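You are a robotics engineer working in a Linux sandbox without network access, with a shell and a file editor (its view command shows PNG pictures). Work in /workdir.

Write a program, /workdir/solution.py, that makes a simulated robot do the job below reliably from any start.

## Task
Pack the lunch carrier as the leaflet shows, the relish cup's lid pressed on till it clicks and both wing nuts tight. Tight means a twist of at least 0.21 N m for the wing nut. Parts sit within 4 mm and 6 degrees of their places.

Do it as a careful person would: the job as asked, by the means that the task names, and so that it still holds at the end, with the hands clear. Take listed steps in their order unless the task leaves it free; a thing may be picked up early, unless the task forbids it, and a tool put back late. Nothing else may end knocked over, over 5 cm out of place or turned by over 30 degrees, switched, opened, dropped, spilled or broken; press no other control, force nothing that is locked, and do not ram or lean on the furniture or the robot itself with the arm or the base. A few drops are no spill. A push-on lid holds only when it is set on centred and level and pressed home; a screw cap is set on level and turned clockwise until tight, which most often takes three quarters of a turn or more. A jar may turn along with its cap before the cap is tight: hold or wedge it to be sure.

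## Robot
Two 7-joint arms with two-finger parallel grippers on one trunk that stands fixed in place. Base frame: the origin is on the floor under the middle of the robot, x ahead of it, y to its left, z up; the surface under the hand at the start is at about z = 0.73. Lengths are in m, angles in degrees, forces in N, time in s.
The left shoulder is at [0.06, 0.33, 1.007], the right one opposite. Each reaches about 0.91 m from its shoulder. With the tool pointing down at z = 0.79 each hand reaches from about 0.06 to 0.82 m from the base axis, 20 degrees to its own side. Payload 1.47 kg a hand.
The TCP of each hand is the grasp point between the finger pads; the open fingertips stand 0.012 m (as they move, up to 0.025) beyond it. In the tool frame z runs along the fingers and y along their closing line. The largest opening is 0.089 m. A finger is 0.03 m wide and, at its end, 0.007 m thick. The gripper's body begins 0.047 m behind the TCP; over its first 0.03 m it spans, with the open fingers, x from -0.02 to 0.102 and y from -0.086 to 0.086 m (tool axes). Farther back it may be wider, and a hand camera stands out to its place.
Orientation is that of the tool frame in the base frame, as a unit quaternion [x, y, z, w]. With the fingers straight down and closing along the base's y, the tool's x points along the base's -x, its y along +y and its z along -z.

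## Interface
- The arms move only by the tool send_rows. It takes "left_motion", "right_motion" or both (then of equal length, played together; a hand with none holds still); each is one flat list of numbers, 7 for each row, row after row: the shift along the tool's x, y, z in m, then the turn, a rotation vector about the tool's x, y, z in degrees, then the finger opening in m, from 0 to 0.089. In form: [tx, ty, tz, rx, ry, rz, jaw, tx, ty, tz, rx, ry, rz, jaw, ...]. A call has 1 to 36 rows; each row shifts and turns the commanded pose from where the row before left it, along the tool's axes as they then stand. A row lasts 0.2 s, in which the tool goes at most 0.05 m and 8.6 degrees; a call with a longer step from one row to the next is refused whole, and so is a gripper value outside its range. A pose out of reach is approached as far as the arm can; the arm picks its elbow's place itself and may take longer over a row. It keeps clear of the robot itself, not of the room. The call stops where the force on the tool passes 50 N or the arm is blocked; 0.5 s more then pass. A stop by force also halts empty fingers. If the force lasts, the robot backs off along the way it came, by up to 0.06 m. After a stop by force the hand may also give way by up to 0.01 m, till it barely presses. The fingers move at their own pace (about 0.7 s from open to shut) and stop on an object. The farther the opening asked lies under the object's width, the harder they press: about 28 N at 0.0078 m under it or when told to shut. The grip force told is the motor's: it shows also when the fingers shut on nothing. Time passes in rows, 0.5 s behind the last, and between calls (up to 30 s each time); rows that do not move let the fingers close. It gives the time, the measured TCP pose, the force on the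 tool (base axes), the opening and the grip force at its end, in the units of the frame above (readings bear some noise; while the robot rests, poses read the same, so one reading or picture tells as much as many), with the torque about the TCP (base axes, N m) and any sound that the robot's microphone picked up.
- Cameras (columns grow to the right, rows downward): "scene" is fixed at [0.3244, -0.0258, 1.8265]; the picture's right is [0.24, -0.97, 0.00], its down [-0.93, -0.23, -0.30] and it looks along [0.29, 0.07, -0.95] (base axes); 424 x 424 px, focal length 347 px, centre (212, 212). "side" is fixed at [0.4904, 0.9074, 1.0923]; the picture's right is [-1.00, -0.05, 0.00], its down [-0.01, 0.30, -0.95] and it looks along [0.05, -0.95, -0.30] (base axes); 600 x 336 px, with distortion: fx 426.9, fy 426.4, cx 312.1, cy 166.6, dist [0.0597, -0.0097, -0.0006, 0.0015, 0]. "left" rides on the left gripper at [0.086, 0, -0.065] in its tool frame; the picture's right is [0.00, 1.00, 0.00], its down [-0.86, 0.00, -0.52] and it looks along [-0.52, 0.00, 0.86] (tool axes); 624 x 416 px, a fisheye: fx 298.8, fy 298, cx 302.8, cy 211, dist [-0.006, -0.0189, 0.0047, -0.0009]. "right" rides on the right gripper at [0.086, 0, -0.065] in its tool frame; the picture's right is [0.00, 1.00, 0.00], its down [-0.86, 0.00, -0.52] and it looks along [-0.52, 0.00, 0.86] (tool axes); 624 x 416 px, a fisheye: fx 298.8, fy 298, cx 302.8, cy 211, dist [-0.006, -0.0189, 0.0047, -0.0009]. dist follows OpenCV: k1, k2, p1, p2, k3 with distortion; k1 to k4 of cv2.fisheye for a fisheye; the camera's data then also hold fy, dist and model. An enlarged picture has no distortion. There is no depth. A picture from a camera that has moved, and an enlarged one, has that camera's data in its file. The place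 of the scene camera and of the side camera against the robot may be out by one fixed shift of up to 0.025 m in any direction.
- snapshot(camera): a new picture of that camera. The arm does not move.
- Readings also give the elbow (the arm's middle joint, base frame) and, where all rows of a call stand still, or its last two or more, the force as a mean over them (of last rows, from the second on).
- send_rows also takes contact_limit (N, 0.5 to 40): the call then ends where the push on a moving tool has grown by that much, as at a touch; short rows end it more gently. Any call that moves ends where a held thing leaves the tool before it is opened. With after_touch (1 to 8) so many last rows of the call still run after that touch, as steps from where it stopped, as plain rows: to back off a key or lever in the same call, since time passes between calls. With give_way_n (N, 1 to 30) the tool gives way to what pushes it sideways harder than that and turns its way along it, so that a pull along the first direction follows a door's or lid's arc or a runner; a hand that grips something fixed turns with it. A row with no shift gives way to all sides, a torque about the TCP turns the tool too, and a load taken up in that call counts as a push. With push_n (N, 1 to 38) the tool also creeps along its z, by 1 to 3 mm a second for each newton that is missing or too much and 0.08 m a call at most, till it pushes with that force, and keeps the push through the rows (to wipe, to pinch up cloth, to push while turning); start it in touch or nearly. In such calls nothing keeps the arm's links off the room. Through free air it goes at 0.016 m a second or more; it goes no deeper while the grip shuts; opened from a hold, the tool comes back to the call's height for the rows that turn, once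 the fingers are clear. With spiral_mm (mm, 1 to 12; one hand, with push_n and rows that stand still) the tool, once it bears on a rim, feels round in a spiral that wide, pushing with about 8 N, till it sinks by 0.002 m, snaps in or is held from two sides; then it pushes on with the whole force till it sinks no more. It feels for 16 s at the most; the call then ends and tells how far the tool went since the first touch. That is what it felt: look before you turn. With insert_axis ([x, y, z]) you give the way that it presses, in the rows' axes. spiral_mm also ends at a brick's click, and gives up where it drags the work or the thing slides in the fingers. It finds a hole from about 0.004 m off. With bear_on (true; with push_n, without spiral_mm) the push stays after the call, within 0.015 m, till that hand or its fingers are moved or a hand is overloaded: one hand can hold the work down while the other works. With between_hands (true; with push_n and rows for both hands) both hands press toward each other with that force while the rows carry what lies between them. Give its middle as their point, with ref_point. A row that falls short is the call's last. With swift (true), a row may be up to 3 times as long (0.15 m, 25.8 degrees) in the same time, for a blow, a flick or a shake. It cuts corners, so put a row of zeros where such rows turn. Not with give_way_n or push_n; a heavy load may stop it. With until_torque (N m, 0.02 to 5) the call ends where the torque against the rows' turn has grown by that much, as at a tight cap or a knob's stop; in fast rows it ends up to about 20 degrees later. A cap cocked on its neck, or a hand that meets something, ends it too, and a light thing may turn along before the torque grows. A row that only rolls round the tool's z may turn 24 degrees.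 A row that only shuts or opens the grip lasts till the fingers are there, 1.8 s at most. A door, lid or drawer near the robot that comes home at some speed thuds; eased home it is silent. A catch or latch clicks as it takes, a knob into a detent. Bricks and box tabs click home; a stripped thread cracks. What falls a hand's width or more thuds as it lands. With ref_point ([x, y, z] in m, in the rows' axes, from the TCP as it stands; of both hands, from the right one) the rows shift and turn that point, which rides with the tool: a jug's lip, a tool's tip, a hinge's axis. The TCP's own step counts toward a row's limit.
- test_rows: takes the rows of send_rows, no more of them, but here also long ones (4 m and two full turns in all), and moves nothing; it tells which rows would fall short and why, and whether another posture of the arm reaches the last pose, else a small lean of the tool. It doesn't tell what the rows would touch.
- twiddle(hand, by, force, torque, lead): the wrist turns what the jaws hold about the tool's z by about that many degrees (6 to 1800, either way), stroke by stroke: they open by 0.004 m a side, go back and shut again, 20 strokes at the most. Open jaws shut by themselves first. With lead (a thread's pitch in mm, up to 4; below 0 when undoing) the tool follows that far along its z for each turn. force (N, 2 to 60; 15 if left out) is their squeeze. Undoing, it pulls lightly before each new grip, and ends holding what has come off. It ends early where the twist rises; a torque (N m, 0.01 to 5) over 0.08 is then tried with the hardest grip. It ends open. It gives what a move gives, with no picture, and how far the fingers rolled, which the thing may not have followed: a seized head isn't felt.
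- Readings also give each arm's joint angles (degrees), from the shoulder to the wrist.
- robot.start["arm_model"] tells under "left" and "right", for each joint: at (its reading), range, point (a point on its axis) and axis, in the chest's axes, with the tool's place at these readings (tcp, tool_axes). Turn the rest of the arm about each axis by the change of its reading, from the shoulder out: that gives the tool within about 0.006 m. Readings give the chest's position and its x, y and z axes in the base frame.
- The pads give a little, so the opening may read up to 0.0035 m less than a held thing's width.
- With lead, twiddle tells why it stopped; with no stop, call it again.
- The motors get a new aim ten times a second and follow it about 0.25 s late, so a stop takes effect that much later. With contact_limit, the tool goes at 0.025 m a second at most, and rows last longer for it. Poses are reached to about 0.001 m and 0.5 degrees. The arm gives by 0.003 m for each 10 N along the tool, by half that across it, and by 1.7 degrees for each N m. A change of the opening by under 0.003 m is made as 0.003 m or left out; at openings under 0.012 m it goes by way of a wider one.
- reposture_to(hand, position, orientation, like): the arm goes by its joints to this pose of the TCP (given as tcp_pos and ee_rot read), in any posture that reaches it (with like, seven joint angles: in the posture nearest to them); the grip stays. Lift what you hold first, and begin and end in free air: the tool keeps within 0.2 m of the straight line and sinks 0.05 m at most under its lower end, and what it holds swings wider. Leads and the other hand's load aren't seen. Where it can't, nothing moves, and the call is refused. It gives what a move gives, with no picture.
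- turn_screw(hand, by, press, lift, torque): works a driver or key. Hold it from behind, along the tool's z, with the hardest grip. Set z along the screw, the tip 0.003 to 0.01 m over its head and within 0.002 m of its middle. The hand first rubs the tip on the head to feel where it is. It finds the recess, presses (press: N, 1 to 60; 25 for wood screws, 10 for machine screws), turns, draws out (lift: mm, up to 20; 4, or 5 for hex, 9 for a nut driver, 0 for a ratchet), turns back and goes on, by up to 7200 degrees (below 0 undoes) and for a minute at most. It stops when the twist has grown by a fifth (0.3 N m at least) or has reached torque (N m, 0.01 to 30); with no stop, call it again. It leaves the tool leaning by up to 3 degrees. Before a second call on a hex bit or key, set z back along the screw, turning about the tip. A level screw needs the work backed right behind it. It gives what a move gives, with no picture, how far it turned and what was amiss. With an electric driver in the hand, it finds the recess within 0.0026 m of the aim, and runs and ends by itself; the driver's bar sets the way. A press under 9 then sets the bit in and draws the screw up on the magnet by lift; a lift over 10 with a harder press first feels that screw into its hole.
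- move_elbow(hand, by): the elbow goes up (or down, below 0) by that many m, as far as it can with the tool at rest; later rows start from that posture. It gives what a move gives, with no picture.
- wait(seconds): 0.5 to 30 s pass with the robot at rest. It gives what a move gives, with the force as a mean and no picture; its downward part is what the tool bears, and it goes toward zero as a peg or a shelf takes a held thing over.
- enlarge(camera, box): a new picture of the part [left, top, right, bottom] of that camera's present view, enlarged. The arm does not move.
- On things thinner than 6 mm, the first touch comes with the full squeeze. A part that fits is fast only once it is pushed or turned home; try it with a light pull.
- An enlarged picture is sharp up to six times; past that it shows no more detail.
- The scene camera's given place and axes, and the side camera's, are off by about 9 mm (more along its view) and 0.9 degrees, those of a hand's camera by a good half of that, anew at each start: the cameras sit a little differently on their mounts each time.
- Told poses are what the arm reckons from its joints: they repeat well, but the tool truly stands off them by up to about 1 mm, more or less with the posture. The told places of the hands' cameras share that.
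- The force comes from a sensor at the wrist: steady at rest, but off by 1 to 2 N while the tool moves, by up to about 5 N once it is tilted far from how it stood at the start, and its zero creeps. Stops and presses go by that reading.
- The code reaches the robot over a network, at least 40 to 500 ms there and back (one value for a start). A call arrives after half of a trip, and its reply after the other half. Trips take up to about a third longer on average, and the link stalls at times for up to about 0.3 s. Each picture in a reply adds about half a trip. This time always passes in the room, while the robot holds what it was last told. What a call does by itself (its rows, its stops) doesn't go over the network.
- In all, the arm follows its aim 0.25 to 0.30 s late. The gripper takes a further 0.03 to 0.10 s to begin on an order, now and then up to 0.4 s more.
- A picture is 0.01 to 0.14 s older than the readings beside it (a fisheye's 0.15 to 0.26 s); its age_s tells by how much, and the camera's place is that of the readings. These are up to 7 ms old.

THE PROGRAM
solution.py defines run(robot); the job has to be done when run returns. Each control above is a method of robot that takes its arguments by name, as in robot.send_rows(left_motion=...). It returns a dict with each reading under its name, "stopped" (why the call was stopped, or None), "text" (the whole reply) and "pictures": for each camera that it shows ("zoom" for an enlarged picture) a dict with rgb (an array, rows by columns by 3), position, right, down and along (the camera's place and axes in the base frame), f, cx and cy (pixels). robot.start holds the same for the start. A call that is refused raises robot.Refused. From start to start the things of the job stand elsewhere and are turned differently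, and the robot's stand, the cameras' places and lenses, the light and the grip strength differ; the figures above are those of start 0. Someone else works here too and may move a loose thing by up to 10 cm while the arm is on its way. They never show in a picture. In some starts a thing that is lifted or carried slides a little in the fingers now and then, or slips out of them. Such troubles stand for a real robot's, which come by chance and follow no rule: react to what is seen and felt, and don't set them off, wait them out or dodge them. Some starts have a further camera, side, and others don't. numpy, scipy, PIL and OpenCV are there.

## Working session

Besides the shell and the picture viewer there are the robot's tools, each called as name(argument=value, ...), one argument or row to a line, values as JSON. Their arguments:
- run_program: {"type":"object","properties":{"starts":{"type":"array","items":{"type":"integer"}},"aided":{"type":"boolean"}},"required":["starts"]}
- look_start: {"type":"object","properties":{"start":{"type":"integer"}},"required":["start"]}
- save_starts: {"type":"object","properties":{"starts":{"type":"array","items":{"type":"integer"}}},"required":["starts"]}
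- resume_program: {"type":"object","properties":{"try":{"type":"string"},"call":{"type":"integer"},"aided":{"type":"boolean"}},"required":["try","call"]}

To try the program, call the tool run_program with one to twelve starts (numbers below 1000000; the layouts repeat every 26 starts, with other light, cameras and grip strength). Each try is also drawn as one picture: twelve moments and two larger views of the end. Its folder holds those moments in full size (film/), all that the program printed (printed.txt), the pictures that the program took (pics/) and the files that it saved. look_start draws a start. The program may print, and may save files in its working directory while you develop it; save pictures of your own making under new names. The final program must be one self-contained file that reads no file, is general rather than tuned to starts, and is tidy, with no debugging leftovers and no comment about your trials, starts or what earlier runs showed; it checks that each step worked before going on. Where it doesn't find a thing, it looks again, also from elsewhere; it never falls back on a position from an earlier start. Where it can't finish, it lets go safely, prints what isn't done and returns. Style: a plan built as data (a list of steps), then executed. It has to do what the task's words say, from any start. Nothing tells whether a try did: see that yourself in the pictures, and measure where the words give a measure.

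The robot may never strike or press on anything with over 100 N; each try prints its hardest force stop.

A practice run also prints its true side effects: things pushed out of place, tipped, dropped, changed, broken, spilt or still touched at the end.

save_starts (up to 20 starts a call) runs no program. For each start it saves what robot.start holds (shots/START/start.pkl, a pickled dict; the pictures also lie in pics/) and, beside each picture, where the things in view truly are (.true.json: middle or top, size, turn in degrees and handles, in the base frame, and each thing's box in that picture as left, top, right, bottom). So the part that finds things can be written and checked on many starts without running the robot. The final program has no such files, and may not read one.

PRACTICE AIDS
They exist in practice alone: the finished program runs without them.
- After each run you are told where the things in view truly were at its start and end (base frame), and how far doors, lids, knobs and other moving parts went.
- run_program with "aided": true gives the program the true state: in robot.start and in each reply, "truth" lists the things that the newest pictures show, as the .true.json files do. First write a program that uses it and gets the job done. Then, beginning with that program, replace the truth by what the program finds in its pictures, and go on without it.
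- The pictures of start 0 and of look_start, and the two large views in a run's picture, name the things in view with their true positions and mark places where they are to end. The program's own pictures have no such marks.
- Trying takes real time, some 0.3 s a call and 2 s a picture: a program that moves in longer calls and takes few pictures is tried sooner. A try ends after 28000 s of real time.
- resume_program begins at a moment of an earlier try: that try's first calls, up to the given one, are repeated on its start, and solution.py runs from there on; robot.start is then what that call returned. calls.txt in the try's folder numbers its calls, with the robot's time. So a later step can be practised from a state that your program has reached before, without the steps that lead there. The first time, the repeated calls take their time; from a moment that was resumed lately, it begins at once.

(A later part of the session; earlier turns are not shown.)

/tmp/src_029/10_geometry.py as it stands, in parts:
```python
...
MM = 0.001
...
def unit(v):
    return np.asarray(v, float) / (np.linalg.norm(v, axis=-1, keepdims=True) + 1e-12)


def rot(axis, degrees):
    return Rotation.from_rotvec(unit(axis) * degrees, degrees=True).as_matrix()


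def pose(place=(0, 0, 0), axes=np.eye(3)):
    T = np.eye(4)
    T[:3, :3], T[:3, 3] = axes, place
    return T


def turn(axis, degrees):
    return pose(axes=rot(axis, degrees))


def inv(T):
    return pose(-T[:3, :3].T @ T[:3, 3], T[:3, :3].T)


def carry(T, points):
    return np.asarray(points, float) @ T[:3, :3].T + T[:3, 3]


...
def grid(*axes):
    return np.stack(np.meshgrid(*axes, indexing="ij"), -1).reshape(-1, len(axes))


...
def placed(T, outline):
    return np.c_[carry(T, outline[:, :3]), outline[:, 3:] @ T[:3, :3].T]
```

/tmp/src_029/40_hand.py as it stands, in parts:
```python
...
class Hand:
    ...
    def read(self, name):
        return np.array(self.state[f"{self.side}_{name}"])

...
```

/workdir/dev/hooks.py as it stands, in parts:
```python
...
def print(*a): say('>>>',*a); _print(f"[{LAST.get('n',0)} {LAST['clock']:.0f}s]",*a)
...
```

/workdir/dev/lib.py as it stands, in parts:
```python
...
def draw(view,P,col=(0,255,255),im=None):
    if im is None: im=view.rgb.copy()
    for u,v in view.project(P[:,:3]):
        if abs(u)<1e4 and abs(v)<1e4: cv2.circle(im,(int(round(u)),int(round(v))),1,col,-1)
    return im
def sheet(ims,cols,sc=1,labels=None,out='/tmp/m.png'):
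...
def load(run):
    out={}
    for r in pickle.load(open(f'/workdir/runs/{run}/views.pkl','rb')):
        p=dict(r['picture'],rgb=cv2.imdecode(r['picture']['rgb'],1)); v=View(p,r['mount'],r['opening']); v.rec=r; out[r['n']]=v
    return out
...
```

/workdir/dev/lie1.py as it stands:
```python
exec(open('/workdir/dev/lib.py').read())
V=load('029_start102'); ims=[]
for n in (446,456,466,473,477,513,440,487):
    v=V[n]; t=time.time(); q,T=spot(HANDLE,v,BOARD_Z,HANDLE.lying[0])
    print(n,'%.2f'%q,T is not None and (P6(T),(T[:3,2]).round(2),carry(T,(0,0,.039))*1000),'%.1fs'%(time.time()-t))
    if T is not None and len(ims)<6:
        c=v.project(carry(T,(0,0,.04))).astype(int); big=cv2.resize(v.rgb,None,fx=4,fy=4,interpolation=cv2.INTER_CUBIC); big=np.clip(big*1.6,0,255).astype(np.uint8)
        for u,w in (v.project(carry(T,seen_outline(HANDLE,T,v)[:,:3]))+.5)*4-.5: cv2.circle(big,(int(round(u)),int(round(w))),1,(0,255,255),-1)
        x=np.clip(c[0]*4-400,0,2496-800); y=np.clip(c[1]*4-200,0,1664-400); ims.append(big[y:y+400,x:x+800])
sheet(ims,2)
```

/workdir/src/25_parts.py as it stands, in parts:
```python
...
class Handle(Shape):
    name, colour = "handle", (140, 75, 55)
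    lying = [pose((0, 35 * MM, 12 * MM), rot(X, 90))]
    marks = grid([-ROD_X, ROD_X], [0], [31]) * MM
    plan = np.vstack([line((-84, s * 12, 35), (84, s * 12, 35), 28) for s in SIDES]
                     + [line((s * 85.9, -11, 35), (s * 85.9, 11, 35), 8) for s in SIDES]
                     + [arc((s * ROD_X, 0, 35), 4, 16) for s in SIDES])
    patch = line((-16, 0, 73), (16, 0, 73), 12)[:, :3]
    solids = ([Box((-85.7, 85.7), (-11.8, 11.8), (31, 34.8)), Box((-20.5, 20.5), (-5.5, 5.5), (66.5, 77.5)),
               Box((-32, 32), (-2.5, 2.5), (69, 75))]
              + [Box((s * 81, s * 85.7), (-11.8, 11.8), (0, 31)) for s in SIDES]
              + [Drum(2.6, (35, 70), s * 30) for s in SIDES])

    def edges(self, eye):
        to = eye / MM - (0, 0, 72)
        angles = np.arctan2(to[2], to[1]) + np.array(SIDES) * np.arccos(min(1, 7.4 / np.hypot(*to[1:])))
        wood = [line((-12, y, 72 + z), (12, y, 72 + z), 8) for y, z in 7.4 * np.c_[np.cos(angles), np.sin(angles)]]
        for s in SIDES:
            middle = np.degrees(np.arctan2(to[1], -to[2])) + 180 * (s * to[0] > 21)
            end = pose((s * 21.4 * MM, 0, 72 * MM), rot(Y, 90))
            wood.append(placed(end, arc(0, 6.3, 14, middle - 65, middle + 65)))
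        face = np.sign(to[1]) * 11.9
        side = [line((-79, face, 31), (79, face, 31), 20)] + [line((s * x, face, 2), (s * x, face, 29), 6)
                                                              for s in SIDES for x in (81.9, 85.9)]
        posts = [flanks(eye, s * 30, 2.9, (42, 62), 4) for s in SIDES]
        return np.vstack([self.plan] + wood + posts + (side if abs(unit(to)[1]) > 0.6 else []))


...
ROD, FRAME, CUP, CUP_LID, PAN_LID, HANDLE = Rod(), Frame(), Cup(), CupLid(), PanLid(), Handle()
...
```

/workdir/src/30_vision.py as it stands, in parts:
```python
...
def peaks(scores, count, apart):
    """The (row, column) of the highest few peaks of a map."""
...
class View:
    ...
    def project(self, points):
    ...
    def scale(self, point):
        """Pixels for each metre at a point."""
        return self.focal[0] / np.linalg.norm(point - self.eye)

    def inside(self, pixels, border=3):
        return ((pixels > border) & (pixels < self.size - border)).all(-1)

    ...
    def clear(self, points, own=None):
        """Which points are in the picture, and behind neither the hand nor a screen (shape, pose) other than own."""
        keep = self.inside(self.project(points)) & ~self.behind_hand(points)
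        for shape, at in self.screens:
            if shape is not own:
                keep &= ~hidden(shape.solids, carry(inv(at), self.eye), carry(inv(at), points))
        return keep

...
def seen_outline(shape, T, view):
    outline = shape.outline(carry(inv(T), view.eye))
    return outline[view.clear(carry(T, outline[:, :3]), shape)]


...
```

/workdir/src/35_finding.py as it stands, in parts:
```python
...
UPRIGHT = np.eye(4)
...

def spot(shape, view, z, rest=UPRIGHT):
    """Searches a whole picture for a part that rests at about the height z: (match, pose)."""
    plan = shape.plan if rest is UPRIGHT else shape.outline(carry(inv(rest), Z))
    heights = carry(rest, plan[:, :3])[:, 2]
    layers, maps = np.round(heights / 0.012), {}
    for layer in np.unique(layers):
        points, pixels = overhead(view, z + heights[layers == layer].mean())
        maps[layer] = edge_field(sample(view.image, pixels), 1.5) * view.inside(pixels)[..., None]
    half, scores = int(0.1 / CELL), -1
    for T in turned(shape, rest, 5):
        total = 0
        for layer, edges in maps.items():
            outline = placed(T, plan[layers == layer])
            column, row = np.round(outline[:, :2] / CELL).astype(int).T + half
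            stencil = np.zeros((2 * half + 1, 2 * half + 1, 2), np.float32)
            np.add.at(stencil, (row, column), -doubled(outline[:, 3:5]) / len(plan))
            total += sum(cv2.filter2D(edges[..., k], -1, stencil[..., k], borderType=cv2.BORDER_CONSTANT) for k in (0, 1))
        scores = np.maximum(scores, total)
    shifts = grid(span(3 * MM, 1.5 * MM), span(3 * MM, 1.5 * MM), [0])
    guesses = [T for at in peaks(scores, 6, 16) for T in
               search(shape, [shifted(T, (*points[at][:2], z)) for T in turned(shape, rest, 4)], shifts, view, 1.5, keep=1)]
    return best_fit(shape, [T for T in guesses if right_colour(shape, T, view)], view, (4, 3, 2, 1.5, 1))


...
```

View /tmp/m.png

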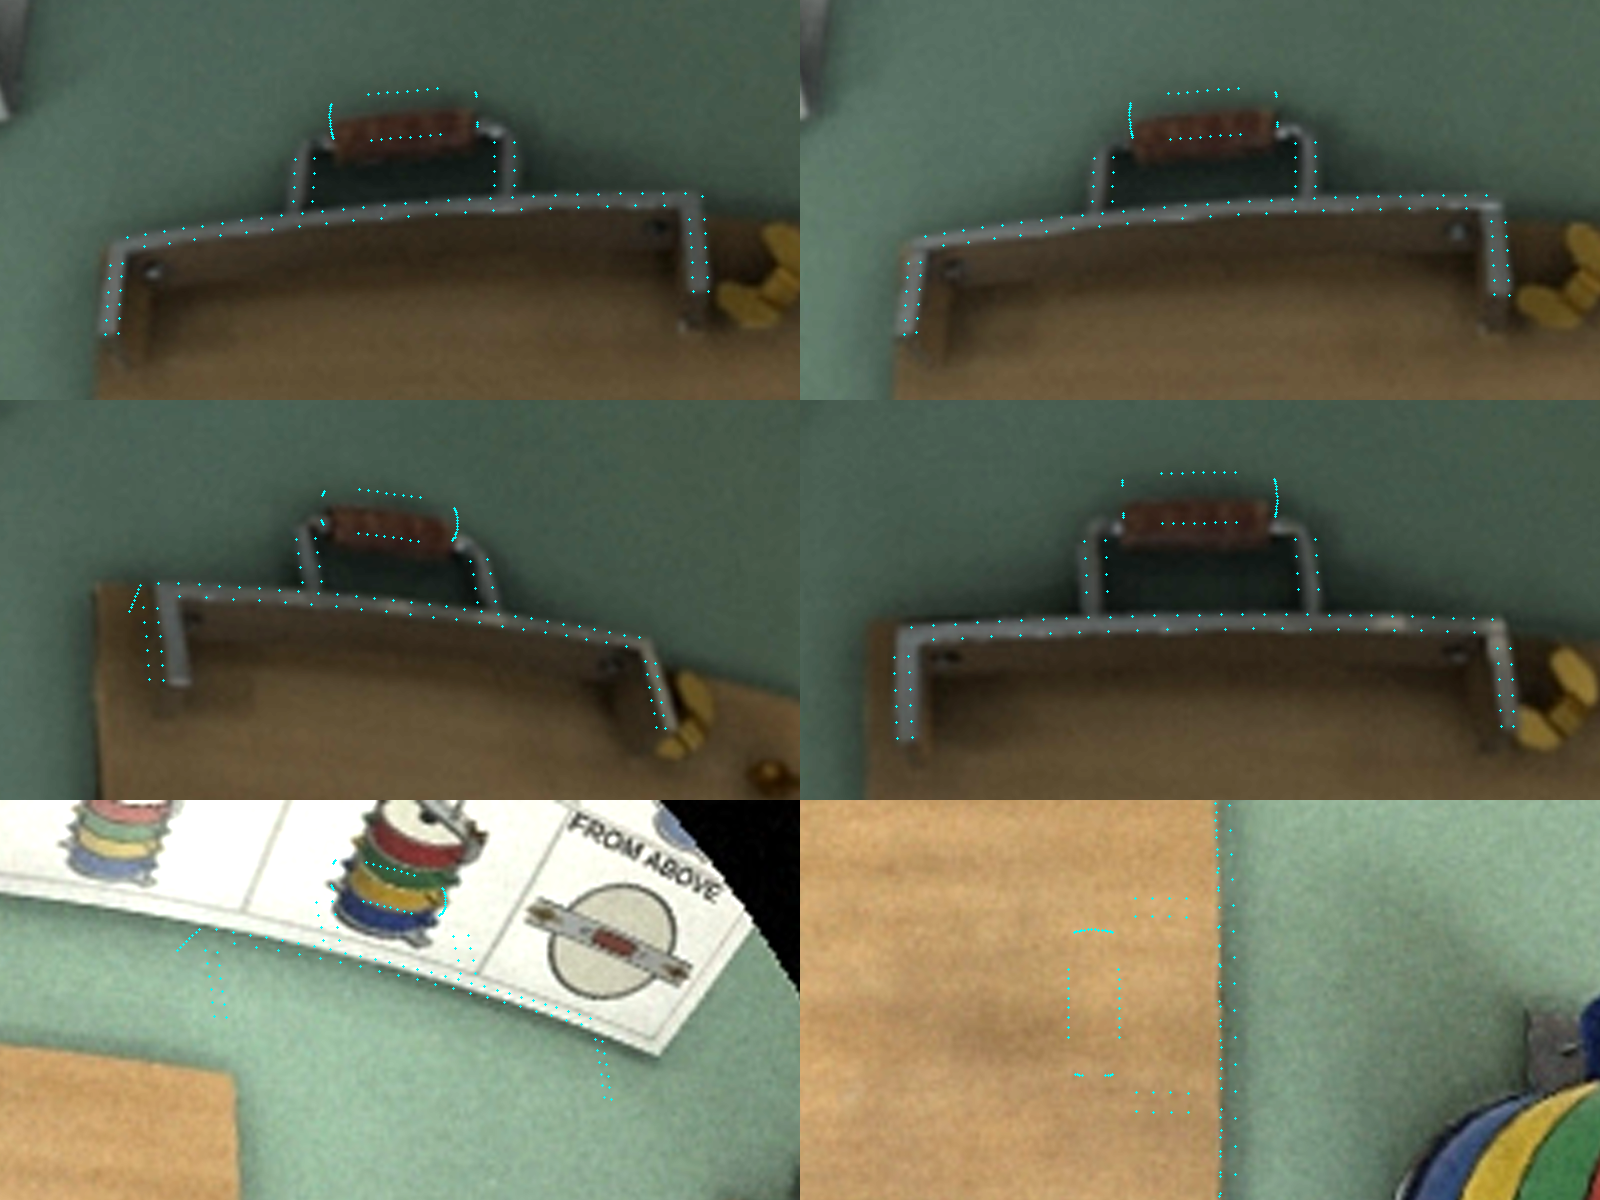

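```bash
cd /workdir && cat > dev/ed.py <<'EOF'
def sub(path, old, new):
    path='/workdir/src/'+path; s=open(path).read(); assert s.count(old)==1, (s.count(old), path, old[:70])
    open(path,'w').write(s.replace(old,new))
def between(path, start, end, new):
    path='/workdir/src/'+path; s=open(path).read(); assert s.count(start)==1,(s.count(start),start); a=s.index(start); b=s.index(end,a+1) if end else len(s)
    open(path,'w').write(s[:a]+new+s[b:])
EOF
python - <<'EOF'
exec(open('/workdir/dev/ed.py').read())
sub('25_parts.py','''    lying = [pose((0, 35 * MM, 12 * MM), rot(X, 90))]
''','''    lying = [turn(X, droop) @ pose((0, 33 * MM, 12 * MM), rot(X, 90)) for droop in (0, 9, 18, -12)]
''')
sub('35_finding.py','''def spot(shape, view, z, rest=UPRIGHT):
    """Searches a whole picture for a part that rests at about the height z: (match, pose)."""
    plan =''','''def spot(shape, view, z, rests=(UPRIGHT,)):
    """Searches a whole picture for a part at about the height z, in one of some like ways to rest: (match, pose)."""
    rest = rests[0]
    plan =''')
sub('35_finding.py','''    guesses = [T for at in peaks(scores, 6, 16) for T in
''','''    guesses = [T for at in peaks(scores, 6, 16) for rest in rests for T in
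''')
EOF
sed -i 's/HANDLE.lying\[0\])/HANDLE.lying)/' dev/lie1.py && python dev/lie1.py
```

```text
446 0.63 ('[ 755.24 -210.42  755.65] y91.38 t95.9', array([ 0.99,  0.02, -0.1 ]), array([ 794.03, -209.63,  751.63])) 11.3s
456 0.59 ('[ 755.75 -210.73  753.57] y91.74 t94.4', array([ 1.  ,  0.03, -0.08]), array([ 794.61, -209.57,  750.55])) 11.3s
466 0.53 ('[695.15 110.71 744.93] y179.72 t84.5', array([0. , 1. , 0.1]), array([695.34, 149.53, 748.66])) 11.2s
473 0.52 ('[ 760.26 -212.39  753.78] y92.65 t101.5', array([ 0.98,  0.05, -0.2 ]), array([ 798.43, -210.48,  746.02])) 11.5s
477 0.60 ('[ 756.93 -211.63  753.59] y92.23 t100.2', array([ 0.98,  0.04, -0.18]), array([ 795.28, -210.09,  746.7 ])) 11.6s
513 0.69 ('[ 755.59 -209.02  755.32] y91.75 t104.9', array([ 0.97,  0.02, -0.26]), array([ 793.28, -208.24,  745.32])) 11.6s
440 0.50 ('[562.17 484.49 757.47] y-0.47 t109.0', array([-0.  , -0.95, -0.33]), array([562.06, 447.62, 744.76])) 11.4s
487 0.56 ('[398.56 161.96 762.89] y87.32 t111.5', array([ 0.93, -0.03, -0.37]), array([434.82, 160.89, 748.57])) 11.4s
```

View /tmp/m.png

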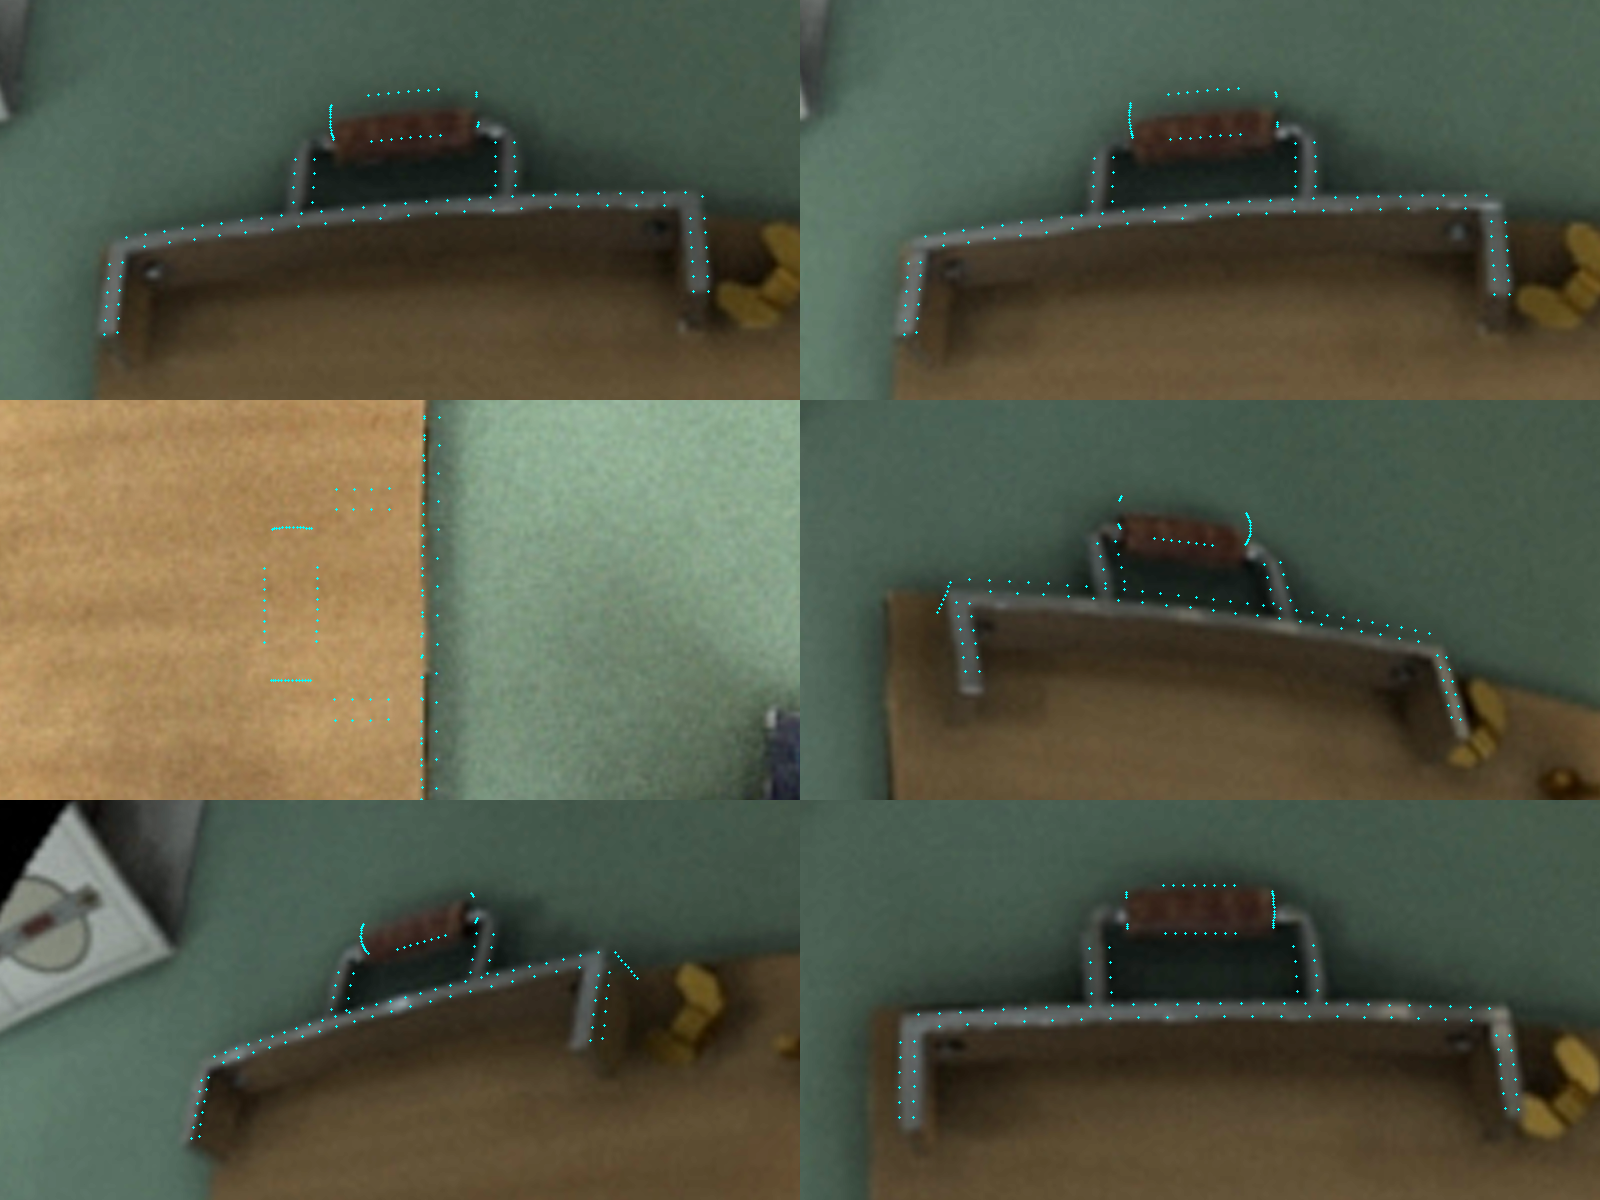

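```bash
cd /workdir && cat > dev/lie2.py <<'EOF'
exec(open('/workdir/dev/lib.py').read())
ims=[]
for run in ('029_start100','029_start103','029_start104','029_start101'):
    V=load(run); H=None; c=[]
    for n,v in V.items():
        f=v.rec['fits']
        if 'handle' in f and f['handle'][0]>.65:
            H=f['handle'][1]
        if H is None: continue
        pts=carry(H,grid((-.03,.03),[0],(.04,.07))); eye=carry(inv(H),v.eye)
        if v.lens is None and v.inside(v.project(pts),10).all() and (carry(inv(v.camera),pts)[:,2]>0).all() and v.clear(pts).all():
            c.append((abs(unit(eye-(0,0,.05))[1])*v.scale(pts[0]),n,H))
    for _,n,H in sorted(c,key=lambda x:-x[0])[:1]:
        v=V[n]; print(run,n,carry(inv(H),v.eye)*1000); ims.append(draw(v,placed(H,seen_outline(HANDLE,H,v))))
sheet(ims,2,1.4)
EOF
python dev/lie2.py
```

```text
029_start100 944 [ -1.4  -16.21 250.52]
029_start103 471 [-155.16   31.52    8.03]
029_start104 451 [-144.78   33.03    8.82]
029_start101 616 [ 18.51  -9.79 250.4 ]
```

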